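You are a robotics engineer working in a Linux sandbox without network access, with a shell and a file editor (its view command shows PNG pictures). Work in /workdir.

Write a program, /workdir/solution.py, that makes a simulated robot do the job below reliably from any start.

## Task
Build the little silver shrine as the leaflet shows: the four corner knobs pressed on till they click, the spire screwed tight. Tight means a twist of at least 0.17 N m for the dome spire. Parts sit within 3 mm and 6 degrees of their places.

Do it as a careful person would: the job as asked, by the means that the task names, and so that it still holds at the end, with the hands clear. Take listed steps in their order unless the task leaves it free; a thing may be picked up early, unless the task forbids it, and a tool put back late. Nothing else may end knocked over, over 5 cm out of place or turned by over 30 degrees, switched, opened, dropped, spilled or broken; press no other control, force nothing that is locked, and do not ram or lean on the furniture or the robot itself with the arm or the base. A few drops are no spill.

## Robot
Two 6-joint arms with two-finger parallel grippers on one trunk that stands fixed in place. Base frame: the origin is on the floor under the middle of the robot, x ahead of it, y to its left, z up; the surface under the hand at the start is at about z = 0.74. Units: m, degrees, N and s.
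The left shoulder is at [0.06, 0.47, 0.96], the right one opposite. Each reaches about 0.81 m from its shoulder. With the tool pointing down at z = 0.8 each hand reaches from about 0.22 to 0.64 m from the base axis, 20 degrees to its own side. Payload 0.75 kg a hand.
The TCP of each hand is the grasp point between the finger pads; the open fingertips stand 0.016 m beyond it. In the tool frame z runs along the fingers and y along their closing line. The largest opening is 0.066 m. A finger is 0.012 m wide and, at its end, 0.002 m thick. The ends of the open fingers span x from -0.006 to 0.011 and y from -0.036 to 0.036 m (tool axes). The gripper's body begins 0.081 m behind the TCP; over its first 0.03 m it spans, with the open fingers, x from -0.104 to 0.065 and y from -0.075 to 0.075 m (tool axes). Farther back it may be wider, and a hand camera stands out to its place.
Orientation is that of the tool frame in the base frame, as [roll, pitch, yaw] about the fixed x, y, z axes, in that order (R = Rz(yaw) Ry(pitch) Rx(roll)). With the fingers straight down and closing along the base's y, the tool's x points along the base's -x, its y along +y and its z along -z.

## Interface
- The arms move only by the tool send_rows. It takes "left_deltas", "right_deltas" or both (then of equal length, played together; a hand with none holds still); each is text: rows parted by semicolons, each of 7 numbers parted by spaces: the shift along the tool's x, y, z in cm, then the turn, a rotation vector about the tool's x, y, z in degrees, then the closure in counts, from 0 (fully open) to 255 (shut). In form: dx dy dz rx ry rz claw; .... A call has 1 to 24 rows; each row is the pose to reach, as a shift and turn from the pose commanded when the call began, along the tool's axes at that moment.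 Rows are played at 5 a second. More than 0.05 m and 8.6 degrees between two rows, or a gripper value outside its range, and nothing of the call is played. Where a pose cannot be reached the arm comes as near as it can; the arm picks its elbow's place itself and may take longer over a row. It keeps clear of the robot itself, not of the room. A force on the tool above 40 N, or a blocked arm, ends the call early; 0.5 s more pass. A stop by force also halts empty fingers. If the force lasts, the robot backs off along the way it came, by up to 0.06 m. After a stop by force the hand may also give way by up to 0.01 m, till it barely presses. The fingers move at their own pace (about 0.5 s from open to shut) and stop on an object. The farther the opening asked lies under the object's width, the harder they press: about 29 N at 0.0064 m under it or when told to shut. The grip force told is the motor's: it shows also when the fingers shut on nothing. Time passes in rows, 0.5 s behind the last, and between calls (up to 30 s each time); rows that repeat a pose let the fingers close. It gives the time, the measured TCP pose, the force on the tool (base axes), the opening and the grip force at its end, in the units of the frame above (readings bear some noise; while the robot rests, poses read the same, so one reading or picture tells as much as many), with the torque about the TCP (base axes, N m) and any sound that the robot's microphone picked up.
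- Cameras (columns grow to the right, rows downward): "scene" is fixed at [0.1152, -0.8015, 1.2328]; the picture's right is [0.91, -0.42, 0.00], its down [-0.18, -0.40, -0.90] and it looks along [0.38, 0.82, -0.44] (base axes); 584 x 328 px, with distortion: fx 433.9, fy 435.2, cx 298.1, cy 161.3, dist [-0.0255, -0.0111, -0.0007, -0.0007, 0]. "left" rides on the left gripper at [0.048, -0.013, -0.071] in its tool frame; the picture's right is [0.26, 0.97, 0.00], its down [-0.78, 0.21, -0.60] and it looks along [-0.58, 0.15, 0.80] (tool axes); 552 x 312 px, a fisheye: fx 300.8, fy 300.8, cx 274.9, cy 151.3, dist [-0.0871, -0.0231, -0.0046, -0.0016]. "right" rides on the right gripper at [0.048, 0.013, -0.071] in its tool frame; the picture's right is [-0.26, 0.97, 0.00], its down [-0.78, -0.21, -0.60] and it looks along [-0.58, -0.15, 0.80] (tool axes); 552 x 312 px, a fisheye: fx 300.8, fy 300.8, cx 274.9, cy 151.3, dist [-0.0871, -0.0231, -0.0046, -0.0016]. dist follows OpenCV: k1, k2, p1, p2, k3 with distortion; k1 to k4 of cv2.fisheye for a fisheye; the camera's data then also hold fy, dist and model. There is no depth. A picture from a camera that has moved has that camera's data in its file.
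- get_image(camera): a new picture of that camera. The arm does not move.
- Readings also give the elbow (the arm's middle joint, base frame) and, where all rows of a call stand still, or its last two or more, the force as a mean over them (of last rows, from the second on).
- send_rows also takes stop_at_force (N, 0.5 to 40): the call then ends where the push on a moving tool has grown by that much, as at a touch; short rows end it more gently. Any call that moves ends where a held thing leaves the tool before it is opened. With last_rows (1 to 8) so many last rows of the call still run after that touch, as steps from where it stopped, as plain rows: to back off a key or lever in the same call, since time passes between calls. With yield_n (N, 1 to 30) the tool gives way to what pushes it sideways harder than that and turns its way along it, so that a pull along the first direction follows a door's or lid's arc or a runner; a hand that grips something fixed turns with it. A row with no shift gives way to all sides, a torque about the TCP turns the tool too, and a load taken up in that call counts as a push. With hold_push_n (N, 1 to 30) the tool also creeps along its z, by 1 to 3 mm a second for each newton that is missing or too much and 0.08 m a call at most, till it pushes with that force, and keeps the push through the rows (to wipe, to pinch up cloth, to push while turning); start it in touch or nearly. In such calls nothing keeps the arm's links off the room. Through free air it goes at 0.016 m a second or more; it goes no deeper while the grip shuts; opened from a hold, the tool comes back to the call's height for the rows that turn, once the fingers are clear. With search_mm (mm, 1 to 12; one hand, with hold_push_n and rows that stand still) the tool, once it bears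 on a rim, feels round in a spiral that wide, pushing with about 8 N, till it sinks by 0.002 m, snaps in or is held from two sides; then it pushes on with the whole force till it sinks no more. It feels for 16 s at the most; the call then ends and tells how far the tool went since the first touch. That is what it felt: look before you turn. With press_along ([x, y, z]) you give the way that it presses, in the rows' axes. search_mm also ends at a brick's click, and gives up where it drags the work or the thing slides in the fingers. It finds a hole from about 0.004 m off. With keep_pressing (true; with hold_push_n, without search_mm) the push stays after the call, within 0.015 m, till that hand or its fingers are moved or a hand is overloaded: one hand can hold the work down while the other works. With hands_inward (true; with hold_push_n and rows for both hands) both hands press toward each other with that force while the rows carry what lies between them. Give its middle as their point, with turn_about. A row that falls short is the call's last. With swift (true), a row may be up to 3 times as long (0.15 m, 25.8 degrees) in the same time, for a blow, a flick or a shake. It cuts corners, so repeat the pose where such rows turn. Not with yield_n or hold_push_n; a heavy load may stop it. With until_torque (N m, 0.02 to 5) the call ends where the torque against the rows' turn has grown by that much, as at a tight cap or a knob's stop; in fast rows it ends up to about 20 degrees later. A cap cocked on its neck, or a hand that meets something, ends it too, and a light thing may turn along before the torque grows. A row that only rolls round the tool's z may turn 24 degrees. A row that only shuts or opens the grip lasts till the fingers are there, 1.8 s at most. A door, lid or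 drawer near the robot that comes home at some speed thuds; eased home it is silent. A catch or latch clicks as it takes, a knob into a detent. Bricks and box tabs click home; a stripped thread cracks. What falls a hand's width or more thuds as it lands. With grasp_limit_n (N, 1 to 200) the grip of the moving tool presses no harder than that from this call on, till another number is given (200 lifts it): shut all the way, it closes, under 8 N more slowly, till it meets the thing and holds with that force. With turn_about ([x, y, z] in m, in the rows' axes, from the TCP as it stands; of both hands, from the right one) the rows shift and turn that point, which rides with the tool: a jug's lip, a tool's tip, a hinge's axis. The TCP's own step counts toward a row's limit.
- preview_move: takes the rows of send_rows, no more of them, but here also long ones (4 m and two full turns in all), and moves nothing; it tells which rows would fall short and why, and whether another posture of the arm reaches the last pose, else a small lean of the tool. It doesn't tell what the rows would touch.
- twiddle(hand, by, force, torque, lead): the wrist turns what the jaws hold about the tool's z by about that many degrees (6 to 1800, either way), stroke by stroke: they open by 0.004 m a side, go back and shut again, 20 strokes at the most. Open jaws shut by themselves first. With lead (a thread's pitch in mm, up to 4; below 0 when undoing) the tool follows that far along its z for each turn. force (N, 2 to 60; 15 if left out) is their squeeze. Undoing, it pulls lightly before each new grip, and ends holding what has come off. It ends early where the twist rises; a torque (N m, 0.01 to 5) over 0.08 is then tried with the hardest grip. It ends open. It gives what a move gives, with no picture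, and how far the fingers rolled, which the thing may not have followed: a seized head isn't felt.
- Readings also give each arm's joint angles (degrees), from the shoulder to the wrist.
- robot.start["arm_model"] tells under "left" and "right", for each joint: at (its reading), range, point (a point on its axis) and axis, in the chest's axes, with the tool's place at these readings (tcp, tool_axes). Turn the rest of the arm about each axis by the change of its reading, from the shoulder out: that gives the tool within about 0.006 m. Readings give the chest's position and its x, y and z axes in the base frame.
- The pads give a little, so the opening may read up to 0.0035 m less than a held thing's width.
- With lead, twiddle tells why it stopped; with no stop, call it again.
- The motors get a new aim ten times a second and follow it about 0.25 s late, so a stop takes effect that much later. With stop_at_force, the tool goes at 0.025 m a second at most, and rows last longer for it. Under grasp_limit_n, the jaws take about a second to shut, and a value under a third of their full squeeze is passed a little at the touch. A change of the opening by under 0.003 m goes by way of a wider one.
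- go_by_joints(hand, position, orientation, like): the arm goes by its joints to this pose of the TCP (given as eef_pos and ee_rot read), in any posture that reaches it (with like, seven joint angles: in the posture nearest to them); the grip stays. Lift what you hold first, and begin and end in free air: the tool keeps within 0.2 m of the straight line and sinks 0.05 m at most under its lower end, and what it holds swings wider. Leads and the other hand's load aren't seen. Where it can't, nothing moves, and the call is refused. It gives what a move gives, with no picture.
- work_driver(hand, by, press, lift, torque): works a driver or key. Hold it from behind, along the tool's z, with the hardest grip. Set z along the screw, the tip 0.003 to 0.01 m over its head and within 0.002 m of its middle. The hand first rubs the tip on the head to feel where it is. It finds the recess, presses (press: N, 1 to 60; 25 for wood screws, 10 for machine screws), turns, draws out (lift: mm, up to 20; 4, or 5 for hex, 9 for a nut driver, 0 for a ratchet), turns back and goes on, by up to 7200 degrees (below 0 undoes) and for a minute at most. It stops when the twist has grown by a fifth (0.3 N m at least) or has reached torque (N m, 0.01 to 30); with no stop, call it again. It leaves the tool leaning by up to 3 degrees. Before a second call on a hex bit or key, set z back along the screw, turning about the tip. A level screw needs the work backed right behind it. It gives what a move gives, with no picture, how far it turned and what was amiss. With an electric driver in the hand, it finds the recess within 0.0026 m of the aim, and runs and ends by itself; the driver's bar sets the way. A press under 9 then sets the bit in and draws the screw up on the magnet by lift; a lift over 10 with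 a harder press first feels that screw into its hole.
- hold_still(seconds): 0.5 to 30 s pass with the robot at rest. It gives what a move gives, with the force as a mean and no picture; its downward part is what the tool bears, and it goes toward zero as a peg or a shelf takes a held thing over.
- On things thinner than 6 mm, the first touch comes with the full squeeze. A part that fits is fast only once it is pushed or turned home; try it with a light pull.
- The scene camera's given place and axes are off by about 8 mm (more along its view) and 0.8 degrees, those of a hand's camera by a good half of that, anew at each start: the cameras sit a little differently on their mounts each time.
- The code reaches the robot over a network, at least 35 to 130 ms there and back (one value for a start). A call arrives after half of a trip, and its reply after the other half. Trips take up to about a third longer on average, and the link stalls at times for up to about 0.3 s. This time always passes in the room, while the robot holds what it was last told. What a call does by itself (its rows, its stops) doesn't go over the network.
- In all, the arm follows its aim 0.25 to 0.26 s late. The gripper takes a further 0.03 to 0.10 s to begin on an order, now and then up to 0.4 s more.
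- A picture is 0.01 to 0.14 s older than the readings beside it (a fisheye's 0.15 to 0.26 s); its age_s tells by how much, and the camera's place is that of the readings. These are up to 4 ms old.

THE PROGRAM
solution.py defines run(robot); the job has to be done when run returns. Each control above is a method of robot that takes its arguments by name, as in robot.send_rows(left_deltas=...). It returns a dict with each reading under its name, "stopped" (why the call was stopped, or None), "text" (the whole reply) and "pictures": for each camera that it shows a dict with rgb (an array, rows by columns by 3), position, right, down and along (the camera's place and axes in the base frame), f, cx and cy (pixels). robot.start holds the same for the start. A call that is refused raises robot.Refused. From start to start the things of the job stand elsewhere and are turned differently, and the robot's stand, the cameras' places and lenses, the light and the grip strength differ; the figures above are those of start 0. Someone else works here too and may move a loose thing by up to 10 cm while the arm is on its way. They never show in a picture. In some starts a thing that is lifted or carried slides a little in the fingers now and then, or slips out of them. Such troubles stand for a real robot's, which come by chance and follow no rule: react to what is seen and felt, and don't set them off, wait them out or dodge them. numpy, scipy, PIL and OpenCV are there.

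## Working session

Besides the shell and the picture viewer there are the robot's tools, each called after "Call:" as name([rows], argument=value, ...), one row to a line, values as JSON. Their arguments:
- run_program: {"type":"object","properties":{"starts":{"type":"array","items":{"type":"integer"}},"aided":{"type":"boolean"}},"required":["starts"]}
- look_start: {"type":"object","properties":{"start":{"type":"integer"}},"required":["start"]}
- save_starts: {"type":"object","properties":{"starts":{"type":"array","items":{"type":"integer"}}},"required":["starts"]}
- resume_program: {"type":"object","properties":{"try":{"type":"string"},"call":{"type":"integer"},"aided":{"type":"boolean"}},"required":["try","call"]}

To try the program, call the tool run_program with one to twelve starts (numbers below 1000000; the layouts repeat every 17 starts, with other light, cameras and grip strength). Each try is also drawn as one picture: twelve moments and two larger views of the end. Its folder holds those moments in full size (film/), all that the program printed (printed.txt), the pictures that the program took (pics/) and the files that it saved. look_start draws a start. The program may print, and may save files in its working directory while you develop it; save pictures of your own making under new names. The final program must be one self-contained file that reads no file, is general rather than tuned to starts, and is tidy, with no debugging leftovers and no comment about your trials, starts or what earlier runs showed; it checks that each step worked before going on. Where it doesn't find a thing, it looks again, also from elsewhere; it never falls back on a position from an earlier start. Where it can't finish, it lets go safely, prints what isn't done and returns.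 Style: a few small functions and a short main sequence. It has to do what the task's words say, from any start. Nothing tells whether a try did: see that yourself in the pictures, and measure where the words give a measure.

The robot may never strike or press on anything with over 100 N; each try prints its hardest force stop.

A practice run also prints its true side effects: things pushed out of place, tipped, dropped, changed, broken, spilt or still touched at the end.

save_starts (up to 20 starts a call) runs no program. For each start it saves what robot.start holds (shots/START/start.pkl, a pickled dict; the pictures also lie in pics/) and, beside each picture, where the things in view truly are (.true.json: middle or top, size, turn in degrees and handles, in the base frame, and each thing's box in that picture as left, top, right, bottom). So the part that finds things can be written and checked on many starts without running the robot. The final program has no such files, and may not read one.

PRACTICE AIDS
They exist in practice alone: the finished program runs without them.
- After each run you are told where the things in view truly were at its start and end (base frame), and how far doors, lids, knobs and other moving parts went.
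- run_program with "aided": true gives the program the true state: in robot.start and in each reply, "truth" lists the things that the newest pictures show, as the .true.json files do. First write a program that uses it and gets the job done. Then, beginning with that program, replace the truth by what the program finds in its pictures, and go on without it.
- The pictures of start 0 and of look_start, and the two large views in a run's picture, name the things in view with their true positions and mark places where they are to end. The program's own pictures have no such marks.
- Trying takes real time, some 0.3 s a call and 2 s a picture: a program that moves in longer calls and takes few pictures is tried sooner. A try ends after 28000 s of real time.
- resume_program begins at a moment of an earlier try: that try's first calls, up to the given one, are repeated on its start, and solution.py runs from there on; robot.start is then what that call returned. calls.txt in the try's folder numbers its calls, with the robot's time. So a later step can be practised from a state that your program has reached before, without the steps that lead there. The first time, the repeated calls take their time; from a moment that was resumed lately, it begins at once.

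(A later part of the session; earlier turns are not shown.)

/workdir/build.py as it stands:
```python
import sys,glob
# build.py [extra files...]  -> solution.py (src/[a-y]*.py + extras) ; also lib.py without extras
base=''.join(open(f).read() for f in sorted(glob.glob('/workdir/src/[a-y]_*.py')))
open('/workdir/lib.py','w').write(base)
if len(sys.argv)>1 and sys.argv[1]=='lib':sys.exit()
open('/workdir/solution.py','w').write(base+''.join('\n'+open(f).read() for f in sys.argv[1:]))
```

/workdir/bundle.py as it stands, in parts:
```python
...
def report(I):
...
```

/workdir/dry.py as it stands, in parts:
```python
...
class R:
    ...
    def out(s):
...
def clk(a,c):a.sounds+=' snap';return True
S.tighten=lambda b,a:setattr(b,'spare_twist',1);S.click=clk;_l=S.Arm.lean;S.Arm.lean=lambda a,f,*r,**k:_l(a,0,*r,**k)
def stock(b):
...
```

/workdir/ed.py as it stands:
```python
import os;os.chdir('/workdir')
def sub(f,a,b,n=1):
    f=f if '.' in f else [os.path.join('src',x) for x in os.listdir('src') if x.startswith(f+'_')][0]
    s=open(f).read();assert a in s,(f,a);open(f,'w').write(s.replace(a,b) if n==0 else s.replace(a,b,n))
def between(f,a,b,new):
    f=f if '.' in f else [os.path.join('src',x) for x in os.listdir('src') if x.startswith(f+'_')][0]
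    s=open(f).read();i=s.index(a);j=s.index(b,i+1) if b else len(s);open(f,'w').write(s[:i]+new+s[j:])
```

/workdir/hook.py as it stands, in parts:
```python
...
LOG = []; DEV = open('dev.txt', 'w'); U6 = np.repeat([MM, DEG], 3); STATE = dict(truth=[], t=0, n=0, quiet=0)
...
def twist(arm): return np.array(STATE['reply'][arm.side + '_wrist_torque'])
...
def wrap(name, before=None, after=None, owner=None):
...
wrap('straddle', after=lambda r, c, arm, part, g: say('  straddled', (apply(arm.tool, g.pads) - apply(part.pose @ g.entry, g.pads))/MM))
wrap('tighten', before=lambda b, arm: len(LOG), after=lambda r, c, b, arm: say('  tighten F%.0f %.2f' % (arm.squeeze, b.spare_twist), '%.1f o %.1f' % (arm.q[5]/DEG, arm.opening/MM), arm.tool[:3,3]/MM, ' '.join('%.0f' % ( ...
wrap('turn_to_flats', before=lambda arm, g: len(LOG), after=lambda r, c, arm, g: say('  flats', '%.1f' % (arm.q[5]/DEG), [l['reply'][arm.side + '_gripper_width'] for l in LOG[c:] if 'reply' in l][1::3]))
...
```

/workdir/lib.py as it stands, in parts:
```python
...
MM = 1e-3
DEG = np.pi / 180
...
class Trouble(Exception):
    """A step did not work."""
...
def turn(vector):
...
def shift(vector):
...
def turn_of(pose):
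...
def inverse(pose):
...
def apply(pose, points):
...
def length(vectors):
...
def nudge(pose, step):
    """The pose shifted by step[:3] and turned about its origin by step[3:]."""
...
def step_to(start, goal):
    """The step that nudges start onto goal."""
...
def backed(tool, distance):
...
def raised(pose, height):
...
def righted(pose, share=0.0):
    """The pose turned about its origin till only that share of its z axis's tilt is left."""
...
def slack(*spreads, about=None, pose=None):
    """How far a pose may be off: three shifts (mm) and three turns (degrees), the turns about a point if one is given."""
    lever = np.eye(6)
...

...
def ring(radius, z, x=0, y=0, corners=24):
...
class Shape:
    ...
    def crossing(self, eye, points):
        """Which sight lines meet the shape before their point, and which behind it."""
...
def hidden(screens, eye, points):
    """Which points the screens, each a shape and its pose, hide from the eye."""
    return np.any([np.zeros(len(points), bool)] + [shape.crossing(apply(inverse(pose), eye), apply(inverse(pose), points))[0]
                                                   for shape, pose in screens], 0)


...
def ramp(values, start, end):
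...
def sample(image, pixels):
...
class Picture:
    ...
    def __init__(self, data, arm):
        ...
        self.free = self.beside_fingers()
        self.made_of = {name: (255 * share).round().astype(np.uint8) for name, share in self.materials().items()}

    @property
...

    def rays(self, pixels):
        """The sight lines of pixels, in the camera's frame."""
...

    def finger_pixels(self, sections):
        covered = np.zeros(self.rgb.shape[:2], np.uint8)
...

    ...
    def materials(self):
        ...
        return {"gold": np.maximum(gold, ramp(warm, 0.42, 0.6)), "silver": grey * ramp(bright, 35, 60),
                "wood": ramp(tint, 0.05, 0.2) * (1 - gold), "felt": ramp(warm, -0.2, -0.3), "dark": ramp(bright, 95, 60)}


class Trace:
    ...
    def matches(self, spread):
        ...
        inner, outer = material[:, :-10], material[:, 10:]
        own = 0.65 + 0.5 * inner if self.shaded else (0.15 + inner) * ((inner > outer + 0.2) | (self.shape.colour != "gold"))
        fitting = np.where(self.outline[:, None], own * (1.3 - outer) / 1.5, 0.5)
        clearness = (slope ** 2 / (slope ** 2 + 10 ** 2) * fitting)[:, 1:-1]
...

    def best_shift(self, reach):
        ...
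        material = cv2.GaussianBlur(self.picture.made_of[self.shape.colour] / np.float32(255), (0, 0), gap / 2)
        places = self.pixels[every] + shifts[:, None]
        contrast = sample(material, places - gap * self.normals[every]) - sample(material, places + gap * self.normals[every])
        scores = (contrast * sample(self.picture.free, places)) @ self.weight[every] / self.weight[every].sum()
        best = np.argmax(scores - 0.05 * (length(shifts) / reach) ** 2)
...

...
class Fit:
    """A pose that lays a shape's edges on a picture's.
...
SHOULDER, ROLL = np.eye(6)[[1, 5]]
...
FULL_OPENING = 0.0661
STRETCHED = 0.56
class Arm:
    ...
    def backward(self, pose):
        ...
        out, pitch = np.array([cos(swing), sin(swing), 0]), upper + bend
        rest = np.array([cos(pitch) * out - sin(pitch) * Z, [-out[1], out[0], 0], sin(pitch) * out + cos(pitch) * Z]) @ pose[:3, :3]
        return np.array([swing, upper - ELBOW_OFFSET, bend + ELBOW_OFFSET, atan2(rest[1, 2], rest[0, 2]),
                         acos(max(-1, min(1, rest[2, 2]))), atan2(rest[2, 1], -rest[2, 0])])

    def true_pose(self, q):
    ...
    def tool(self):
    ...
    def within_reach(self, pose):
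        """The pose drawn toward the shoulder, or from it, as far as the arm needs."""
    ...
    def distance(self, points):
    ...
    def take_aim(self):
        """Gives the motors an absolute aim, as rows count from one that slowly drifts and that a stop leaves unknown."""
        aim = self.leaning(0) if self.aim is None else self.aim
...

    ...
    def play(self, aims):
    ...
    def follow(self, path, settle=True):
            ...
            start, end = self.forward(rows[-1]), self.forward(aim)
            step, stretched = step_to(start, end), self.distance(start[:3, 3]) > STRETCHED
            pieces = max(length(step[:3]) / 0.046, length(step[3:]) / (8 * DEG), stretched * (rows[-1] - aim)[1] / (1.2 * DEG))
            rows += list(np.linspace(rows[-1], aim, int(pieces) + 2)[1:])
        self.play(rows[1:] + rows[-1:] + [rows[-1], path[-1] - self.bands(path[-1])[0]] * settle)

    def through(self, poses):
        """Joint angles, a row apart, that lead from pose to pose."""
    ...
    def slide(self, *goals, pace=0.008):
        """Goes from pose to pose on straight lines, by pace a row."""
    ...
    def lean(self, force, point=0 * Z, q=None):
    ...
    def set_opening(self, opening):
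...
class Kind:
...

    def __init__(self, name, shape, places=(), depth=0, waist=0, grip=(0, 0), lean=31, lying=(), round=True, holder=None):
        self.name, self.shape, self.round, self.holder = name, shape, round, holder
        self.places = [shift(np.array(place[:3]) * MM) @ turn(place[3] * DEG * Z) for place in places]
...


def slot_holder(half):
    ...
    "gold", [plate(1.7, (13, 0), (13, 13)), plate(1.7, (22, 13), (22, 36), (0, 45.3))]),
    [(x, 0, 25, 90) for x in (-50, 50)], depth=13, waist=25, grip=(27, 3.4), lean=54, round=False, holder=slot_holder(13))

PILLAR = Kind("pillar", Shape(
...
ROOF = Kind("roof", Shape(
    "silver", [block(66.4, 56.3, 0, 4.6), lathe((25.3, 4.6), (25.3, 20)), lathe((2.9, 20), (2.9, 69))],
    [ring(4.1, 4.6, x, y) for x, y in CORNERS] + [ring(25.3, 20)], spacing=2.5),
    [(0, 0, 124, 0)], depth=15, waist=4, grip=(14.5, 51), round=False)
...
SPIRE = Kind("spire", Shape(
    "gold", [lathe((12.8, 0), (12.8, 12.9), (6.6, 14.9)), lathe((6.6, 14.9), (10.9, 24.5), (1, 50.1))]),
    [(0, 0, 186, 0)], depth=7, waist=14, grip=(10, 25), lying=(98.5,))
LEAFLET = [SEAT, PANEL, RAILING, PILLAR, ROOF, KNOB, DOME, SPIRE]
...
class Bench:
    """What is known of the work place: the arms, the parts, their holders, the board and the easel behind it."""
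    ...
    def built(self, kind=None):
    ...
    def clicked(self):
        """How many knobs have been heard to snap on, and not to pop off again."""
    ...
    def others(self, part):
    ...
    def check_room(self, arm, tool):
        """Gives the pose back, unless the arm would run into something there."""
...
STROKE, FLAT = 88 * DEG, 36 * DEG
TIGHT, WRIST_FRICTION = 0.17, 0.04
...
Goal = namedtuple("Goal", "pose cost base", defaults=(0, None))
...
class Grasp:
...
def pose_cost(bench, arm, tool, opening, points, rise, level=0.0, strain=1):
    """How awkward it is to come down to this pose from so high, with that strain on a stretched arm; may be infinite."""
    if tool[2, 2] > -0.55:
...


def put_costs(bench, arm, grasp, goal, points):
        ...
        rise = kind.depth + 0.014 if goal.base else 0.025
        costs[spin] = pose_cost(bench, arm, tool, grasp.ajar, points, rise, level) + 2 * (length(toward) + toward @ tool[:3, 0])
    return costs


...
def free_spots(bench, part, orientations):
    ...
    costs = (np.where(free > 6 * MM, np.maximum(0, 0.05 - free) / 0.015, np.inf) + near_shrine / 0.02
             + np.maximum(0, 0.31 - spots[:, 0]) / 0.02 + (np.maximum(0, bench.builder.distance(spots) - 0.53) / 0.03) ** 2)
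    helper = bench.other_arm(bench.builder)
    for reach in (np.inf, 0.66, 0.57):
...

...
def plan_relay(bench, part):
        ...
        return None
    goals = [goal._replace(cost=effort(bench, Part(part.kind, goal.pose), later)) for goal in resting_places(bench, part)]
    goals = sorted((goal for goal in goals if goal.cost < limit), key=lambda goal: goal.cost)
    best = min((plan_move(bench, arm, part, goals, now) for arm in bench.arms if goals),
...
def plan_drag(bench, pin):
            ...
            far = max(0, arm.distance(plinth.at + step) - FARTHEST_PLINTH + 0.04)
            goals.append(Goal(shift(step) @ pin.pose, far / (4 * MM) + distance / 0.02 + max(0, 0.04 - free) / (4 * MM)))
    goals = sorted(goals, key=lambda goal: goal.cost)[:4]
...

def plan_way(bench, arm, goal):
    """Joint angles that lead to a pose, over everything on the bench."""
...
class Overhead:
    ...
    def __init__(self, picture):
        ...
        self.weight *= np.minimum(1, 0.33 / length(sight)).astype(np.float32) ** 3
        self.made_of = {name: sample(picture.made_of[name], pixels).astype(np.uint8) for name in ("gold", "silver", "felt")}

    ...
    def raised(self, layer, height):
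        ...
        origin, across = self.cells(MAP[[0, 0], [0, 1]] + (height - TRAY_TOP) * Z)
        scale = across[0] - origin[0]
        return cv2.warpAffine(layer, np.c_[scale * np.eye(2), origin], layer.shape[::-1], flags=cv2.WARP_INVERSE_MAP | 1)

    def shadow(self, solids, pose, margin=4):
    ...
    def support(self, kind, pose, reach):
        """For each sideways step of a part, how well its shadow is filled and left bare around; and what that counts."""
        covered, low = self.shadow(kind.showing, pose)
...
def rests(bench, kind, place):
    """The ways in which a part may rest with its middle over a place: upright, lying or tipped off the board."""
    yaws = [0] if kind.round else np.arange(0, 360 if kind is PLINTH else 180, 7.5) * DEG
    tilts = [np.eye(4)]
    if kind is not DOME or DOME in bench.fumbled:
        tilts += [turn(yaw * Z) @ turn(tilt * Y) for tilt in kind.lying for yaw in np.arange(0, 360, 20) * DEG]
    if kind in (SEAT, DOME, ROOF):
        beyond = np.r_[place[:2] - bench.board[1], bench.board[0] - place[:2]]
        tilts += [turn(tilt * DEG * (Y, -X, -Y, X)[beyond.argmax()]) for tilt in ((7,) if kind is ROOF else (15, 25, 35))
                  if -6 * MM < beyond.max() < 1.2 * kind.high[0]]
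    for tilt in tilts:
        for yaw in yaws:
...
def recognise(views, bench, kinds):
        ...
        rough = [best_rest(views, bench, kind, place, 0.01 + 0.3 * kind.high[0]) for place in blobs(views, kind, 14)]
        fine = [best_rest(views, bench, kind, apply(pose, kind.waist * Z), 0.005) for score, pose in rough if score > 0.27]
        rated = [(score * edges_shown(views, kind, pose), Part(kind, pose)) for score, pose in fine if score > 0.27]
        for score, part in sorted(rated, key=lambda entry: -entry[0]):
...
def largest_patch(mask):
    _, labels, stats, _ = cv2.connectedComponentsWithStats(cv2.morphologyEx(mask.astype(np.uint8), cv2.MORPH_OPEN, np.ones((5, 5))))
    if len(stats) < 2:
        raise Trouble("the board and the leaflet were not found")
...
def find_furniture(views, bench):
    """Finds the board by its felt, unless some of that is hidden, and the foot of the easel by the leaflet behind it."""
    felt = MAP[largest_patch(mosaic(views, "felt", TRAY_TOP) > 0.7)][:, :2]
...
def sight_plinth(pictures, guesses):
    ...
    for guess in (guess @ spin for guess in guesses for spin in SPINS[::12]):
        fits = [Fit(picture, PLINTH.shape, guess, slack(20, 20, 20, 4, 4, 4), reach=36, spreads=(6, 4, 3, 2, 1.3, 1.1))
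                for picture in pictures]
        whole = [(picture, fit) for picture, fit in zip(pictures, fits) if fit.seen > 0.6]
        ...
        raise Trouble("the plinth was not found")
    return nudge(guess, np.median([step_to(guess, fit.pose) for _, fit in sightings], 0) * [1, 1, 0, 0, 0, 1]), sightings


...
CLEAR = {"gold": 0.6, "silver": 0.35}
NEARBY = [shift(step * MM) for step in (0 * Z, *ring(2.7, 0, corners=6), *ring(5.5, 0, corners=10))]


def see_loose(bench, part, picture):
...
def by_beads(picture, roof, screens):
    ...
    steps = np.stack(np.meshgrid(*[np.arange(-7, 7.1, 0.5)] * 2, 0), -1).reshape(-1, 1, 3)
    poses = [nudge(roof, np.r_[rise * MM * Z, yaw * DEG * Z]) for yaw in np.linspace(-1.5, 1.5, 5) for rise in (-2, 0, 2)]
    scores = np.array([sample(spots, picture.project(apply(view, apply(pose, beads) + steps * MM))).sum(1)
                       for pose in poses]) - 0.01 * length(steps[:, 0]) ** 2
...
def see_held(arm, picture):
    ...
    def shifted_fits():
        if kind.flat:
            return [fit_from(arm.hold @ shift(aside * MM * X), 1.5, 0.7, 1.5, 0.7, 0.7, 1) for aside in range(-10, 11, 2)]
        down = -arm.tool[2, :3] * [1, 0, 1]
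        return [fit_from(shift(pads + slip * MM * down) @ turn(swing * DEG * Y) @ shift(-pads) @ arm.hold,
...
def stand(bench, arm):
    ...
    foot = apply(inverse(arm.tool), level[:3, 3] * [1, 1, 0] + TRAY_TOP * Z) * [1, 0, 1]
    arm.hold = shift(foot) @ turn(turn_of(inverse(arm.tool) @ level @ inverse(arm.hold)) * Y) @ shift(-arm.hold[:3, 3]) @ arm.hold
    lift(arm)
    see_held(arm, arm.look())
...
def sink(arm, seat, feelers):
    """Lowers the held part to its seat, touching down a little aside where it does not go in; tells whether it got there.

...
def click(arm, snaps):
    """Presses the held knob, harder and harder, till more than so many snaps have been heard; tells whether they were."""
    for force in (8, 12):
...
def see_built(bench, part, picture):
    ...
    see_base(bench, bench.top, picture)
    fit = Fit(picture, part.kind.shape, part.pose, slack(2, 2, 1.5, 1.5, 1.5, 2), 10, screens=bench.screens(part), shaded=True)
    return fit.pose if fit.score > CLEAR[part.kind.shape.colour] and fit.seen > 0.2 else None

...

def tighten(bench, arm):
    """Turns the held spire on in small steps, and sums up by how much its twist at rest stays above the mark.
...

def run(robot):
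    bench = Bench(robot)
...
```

```bash
cd /workdir; export OMP_NUM_THREADS=1; cp lib.py /tmp/lib_before.py; cat > e5.py <<'EOF'
from ed import *
sub('a','three shifts (mm) and three turns (degrees), the turns about a point if one is given."""','three shifts (mm) and three turns (degrees), about a point if one is given."""')
between('b','    return np.any([np.zeros(len(points), bool)]',None,'''    covered = np.zeros(len(points), bool)
    for shape, pose in screens:
        covered |= shape.crossing(apply(inverse(pose), eye), apply(inverse(pose), points))[0]
    return covered
''')
s=open('src/b_shapes.py').read();open('src/b_shapes.py','w').write('\n'+s)
between('c','    def rays(self','    def finger_pixels','')
sub('c','''"felt": ramp(warm, -0.2, -0.3), "dark": ramp(bright, 95, 60)}''','''"felt": ramp(warm, -0.2, -0.3),
                "dark": ramp(bright, 95, 60)}''')
sub('c','''        own = 0.65 + 0.5 * inner if self.shaded else (0.15 + inner) * ((inner > outer + 0.2) | (self.shape.colour != "gold"))
''','''        stands_out = (inner > outer + 0.2) | (self.shape.colour != "gold")
        own = 0.65 + 0.5 * inner if self.shaded else (0.15 + inner) * stands_out
''')
sub('c','''        places = self.pixels[every] + shifts[:, None]
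        contrast = sample(material, places - gap * self.normals[every]) - sample(material, places + gap * self.normals[every])
''','''        places, outward = self.pixels[every] + shifts[:, None], gap * self.normals[every]
        contrast = sample(material, places - outward) - sample(material, places + outward)
''')
sub('d','''        rest = np.array([cos(pitch) * out - sin(pitch) * Z, [-out[1], out[0], 0], sin(pitch) * out + cos(pitch) * Z]) @ pose[:3, :3]
''','''        axes = np.array([cos(pitch) * out - sin(pitch) * Z, [-out[1], out[0], 0], sin(pitch) * out + cos(pitch) * Z])
        rest = axes @ pose[:3, :3]
''')
sub('d','as rows count from one that slowly drifts and that a stop leaves unknown."""','as rows count from one that drifts and that a stop leaves unknown."""')
sub('d','''            step, stretched = step_to(start, end), self.distance(start[:3, 3]) > STRETCHED
            pieces = max(length(step[:3]) / 0.046, length(step[3:]) / (8 * DEG), stretched * (rows[-1] - aim)[1] / (1.2 * DEG))
''','''            step, rise = step_to(start, end), (rows[-1] - aim)[1] * (self.distance(start[:3, 3]) > STRETCHED)
            pieces = max(length(step[:3]) / 0.046, length(step[3:]) / (8 * DEG), rise / (1.2 * DEG))
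''')
sub('e','lean=31, lying=(), round=True, holder=None):','lean=31, lying=(), round=True,\n                 holder=None):')
sub('e','grip=(27, 3.4), lean=54, round=False, holder=slot_holder(13))','grip=(27, 3.4), lean=54, round=False,\n    holder=slot_holder(13))')
sub('h','"""How awkward it is to come down to this pose from so high, with that strain on a stretched arm; may be infinite."""','"""How awkward it is to come down to this pose from so high, with that strain on a stretched arm."""')
sub('h','''        costs[spin] = pose_cost(bench, arm, tool, grasp.ajar, points, rise, level) + 2 * (length(toward) + toward @ tool[:3, 0])
''','''        unseen = 2 * (length(toward) + toward @ tool[:3, 0])
        costs[spin] = pose_cost(bench, arm, tool, grasp.ajar, points, rise, level) + unseen
''')
sub('h','''             + np.maximum(0, 0.31 - spots[:, 0]) / 0.02 + (np.maximum(0, bench''','''             + np.maximum(0, 0.31 - spots[:, 0]) / 0.02
             + (np.maximum(0, bench''')
sub('h','''goal.pose), later)) for goal in resting_places(bench, part)]''','''goal.pose), later))
             for goal in resting_places(bench, part)]''')
sub('h','''            goals.append(Goal(shift(step) @ pin.pose, far / (4 * MM) + distance / 0.02 + max(0, 0.04 - free) / (4 * MM)))''','''            goals.append(Goal(shift(step) @ pin.pose, (far + max(0, 0.04 - free)) / (4 * MM) + distance / 0.02))''')
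between('h','def plan_way(',None,'''def clearance(bench, arm, tool, points):
    """How far the arm and what it holds keep from everything at this pose."""
    gaps, height = bench.gaps(arm, tool, arm.opening, points)
    if arm.load:
        local = apply(inverse(tool @ arm.hold), points)
        gaps = np.r_[gaps, np.maximum(arm.load.kind.low - local, local - arm.load.kind.high).max(1).min()]
    return min(gaps.min(), height)


def climb(arm, start, height, share):
    """Poses that lead from a start up to a height, where only that share of the tool's lean is left."""
    rise = max(0, height - start[2, 3])
    return [arm.within_reach(righted(raised(start, rise * part), 1 - part * (1 - share)))
            for part in np.linspace(0, 1, int(rise / 0.04) + 2)[1:]]


def plan_way(bench, arm, goal):
    """Joint angles that lead to a pose, over everything on the bench; only near its ends may the way be narrow."""
    def wanted(tool):
        return min(0.02, *(margin + 0.2 * length(tool[:2, 3] - end[:2, 3]) for margin, end in zip(margins, ends)))

    points, ends = bench.others(arm.load), (arm.tool, bench.check_room(arm, goal))
    margins = [min(0.7 * room, room - 3 * MM) for room in (clearance(bench, arm, end, points) for end in ends)]
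    hang = max(0.02, apply(arm.hold, arm.load.kind.shape.cloud)[:, 2].max()) if arm.load else 0.02
    lowest = 0.835 + hang if length(goal[:2, 3] - arm.tool[:2, 3]) > 0.04 else 0
    for allowance, share in ((0, 1), (0, 0.5), (0, 0), (5 * MM, 1), (5 * MM, 0)):
        for height in (lowest, *np.arange(max(lowest, 0.85) + 0.03, 1.13, 0.03)):
            stops = climb(arm, arm.tool, height, share) + climb(arm, goal, height, share)[::-1]
            way = arm.through(stops + [goal])
            tools = (arm.true_pose(q) for a, b in zip([arm.q] + way, way) for q in ((a + b) / 2, b))
            if min(map(arm.room, stops)) > -2 * DEG and all(
                    clearance(bench, arm, tool, points) + allowance > wanted(tool) for tool in tools):
                return way
    raise Trouble(f"the {arm.side} arm has no clear way")
''')
sub('i','''astype(np.uint8) for name in ("gold", "silver", "felt")}''','''astype(np.uint8)
                        for name in ("gold", "silver", "felt")}''')
sub('i','''        scale = across[0] - origin[0]
        return cv2.warpAffine(layer, np.c_[scale * np.eye(2), origin], layer.shape[::-1], flags=cv2.WARP_INVERSE_MAP | 1)
''','''        mapping = np.c_[(across[0] - origin[0]) * np.eye(2), origin]
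        return cv2.warpAffine(layer, mapping, layer.shape[::-1], flags=cv2.WARP_INVERSE_MAP | cv2.INTER_LINEAR)
''')
sub('i','how well its shadow is filled and left bare around; and what that counts."""','how well its shadow is filled and left bare around, and the weight."""')
sub('i','''        tilts += [turn(tilt * DEG * (Y, -X, -Y, X)[beyond.argmax()]) for tilt in ((7,) if kind is ROOF else (15, 25, 35))
                  if -6 * MM < beyond.max() < 1.2 * kind.high[0]]
''','''        if -6 * MM < beyond.max() < 1.2 * kind.high[0]:
            edge = (Y, -X, -Y, X)[beyond.argmax()]
            tilts += [turn(tilt * DEG * edge) for tilt in ((7,) if kind is ROOF else (15, 25, 35))]
''')
sub('i','''    """The ways in which a part may rest with its middle over a place: upright, lying or tipped off the board."""
''','''    """The ways in which a part may rest with its middle over a place: upright, lying or tipped off the board.

    The squat dome only comes to lie after a fall.
    """
''')
sub('i','''kind.waist * Z), 0.005) for score, pose in rough if score > 0.27]''','''kind.waist * Z), 0.005)
                for score, pose in rough if score > 0.27]''')
sub('i','''    _, labels, stats, _ = cv2.connectedComponentsWithStats(cv2.morphologyEx(mask.astype(np.uint8), cv2.MORPH_OPEN, np.ones((5, 5))))
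''','''    opened = cv2.morphologyEx(mask.astype(np.uint8), cv2.MORPH_OPEN, np.ones((5, 5)))
    _, labels, stats, _ = cv2.connectedComponentsWithStats(opened)
''')
sub('i','and the foot of the easel by the leaflet behind it."""','and the easel\'s foot by the leaflet behind it."""')
sub('j','''    return nudge(guess, np.median([step_to(guess, fit.pose) for _, fit in sightings], 0) * [1, 1, 0, 0, 0, 1]), sightings
''','''    step = np.median([step_to(guess, fit.pose) for _, fit in sightings], 0)
    return nudge(guess, step * [1, 1, 0, 0, 0, 1]), sightings
''')
sub('k','''yaw * DEG * Z]) for yaw in np.linspace(-1.5, 1.5, 5) for rise in (-2, 0, 2)]''','''yaw * DEG * Z])
             for yaw in np.linspace(-1.5, 1.5, 5) for rise in (-2, 0, 2)]''')
sub('k','''0.7, 0.7, 1) for aside in range(-10, 11, 2)]''','''0.7, 0.7, 1)
                    for aside in range(-10, 11, 2)]''')
sub('k','''spreads=(6, 4, 3, 2, 1.3, 1.1))
                for slip, swing in [(slip, 0) for slip in range(-4, 13, 4)] + [(0, side * swing) for side in (-1, 1) for swing in (10, 25, 45)]]''','''spreads=(6, 4, 3, 2, 1.3, 1.1)) for slip, swing in SLIPS]''')
sub('k','''*ring(5.5, 0, corners=10))]
''','''*ring(5.5, 0, corners=10))]
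SLIPS = [(slip, 0) for slip in range(-4, 13, 4)] + [(0, side * swing) for side in (-1, 1) for swing in (10, 25, 45)]
''')
sub('k','''    arm.hold = shift(foot) @ turn(turn_of(inverse(arm.tool) @ level @ inverse(arm.hold)) * Y) @ shift(-arm.hold[:3, 3]) @ arm.hold
''','''    swing = turn_of(inverse(arm.tool) @ level @ inverse(arm.hold)) * Y
    arm.hold = nudge(arm.hold, np.r_[foot - arm.hold[:3, 3], swing])
''')
sub('k','touching down a little aside where it does not go in; tells whether it got there.','trying a little aside where it does not go in; tells whether it got there.')
sub('k','"""Presses the held knob, harder and harder, till more than so many snaps have been heard; tells whether they were."""','"""Presses the held knob, harder and harder, till more than so many snaps are heard; tells whether they were."""')
sub('k','''    fit = Fit(picture, part.kind.shape, part.pose, slack(2, 2, 1.5, 1.5, 1.5, 2), 10, screens=bench.screens(part), shaded=True)''','''    fit = Fit(picture, part.kind.shape, part.pose, slack(2, 2, 1.5, 1.5, 1.5, 2), 10,
              screens=bench.screens(part), shaded=True)''')
between('k','def tighten(',None,'''def keep_on_axis(arm, spire, grasp):
    """Off the spire's axis the hand would sway the shrine; too low, it would rub on the dome and feel a false twist."""
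    for _ in range(3):
        arm.take_aim()
        miss = apply(arm.tool, grasp.pads) - apply(spire.pose, grasp.point)
        if length(miss[:2]) < 1.2 * MM and -3 * MM < miss[2] < 1.5 * MM:
            return
        straddle(arm, spire, grasp)


def tighten(bench, arm, centred):
    """Turns the held spire on in small steps, and sums up by how much its twist at rest stays above the mark.

    Pressing down steadies the roof, but takes up friction, of which a weak grip has little. So it ends early
    when a knob pops or the fingers slide down, to press harder or more lightly the next time.
    """
    press = np.clip(bench.press or 0.75 * (arm.squeeze - 19), 2.5, 9)
    arm.lean(press, q=centred)
    spare, most, lowest = 0, 0, arm.tool[2, 3] - 3 * MM
    while most < 0.25 and arm.q[5] < STROKE and arm.tool[2, 3] > lowest and bench.clicked() >= 4:
        arm.play([arm.aim + (1 if arm.twist > 0.7 * TIGHT else 2.5) * DEG * ROLL] * 3)
        spare = max(0, spare + arm.twist - WRIST_FRICTION - TIGHT)
        most, bench.most_twist = max(most, spare), max(bench.most_twist, arm.twist - WRIST_FRICTION)
    bench.spare_twist += most if most > 0.05 else 0
    bench.press = press + 3 if bench.clicked() < 4 else 0.75 * press


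def screw_tight(bench):
    """Runs the spire down in strokes of the last joint till it stops, then tightens it while the knobs stay on."""
    arm, spire = bench.builder, bench.built(SPIRE)[0]
    grasp = centre_on_spire(bench, arm, spire)
    while bench.turns_left > 0 and not bench.tight and (bench.clicked() >= 4 or not bench.spire_down):
        roll(arm, -STROKE, 20 * DEG)
        keep_on_axis(arm, spire, grasp)
        if bench.spire_down:
            turn_to_flats(arm, grasp)
        centred = arm.q
        shut(arm, grasp)
        if bench.spire_down:
            tighten(bench, arm, centred)
        else:
            arm.lean(2, q=centred)
            bench.spire_down = bool(roll(arm, STROKE, 8 * DEG, until_torque=0.08))
        bench.turns_left -= 1
        arm.lean(0, q=np.where(SHOULDER + ROLL, arm.q, centred))
        arm.set_opening(grasp.wide)
    arm.set_opening(FULL_OPENING)
    arm.slide(backed(arm.tool, 0.02), arm.within_reach(backed(arm.tool, 0.06)))
''')
between('l','def run(robot)',None,'''def report(bench):
    missing = [kind.name for kind in LEAFLET if len(bench.built(kind)) < len(kind.places)]
    missing += ["clicking the knobs"] * (bench.clicked() < 4) + ["tightening the spire"] * (not bench.tight)
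    if missing:
        print("Not done:", ", ".join(missing))
    else:
        print(f"The shrine is built; the spire bore a twist of {bench.most_twist:.2f} N m.")


def run(robot):
    bench, troubles = Bench(robot), (Trouble, robot.Refused, ValueError, IndexError)
    for _ in range(12):
        try:
            take_stock(bench)
            build(bench)
            break
        except troubles as trouble:
            print("Trouble:", trouble)
            for arm in list(bench.unparked):
                with suppress(*troubles):
                    let_go(bench, arm)
    for arm in bench.arms:
        with suppress(*troubles):
            park(bench, arm)
    report(bench)
''')
sub('hook.py',"wrap('tighten', before=lambda b, arm: len(LOG), after=lambda r, c, b, arm:","wrap('tighten', before=lambda b, arm, q: len(LOG), after=lambda r, c, b, arm, q:")
sub('dry.py','S.tighten=lambda b,a:','S.tighten=lambda b,a,q:')
EOF
python3 e5.py && python3 build.py hook.py; awk 'length>120{print FILENAME":"FNR": "$0}' src/*.py; cp /tmp/d10/dev.txt /tmp/d10_before.txt 2>/dev/null; (timeout 400 python3 dry.py 2 > /tmp/d2.txt 2>&1 &) ; timeout 400 python3 dry.py 10 > /tmp/d10.txt 2>&1; sleep 60; cat /tmp/d10.txt /tmp/d2.txt
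```

```text
The shrine is built; the spire bore a twist of 0.00 N m.
cpu 15 calls 541 t 873.7000000000048
The shrine is built; the spire bore a twist of 0.00 N m.
cpu 27 calls 614 t 1026.000000000007
```

```bash
cd /workdir; export OMP_NUM_THREADS=1; python3 - <<'EOF'
from ed import *
sub('k','(arm.squeeze - 19), 2.5, 9)','(arm.squeeze - 19), 2, 9)')
EOF
python3 build.py; python3 r8.py | head -3; python3 r6.py 2>&1 | head -3; rm -rf src_run026; cp -r src src_run026; grep -c . solution.py; grep -n -i -E 'truth|pickle|open\(|debug' solution.py
```

```text
024_start64 611 {0: 0.24, 131: 0.32, 15: 0.6, 25: 0.52, 35: 0.29}
024_start64 614 {0: 0.28, 131: 0.48, 15: 0.63, 25: 0.36, 35: 0.34}
024_start64 646 {0: 0.71, 131: 0.39}
20 spire [0.436, 0.222, 0.751] [-0.17  0.97 -0.15] 0.6288108825683594
[0.34 0.26 0.75] 0.36330575 [0. 0. 1.] 0.24660168927338594
20 spire [0.436, 0.224, 0.751] [-0.17  0.97 -0.15] 0.6207871437072754
1599
```

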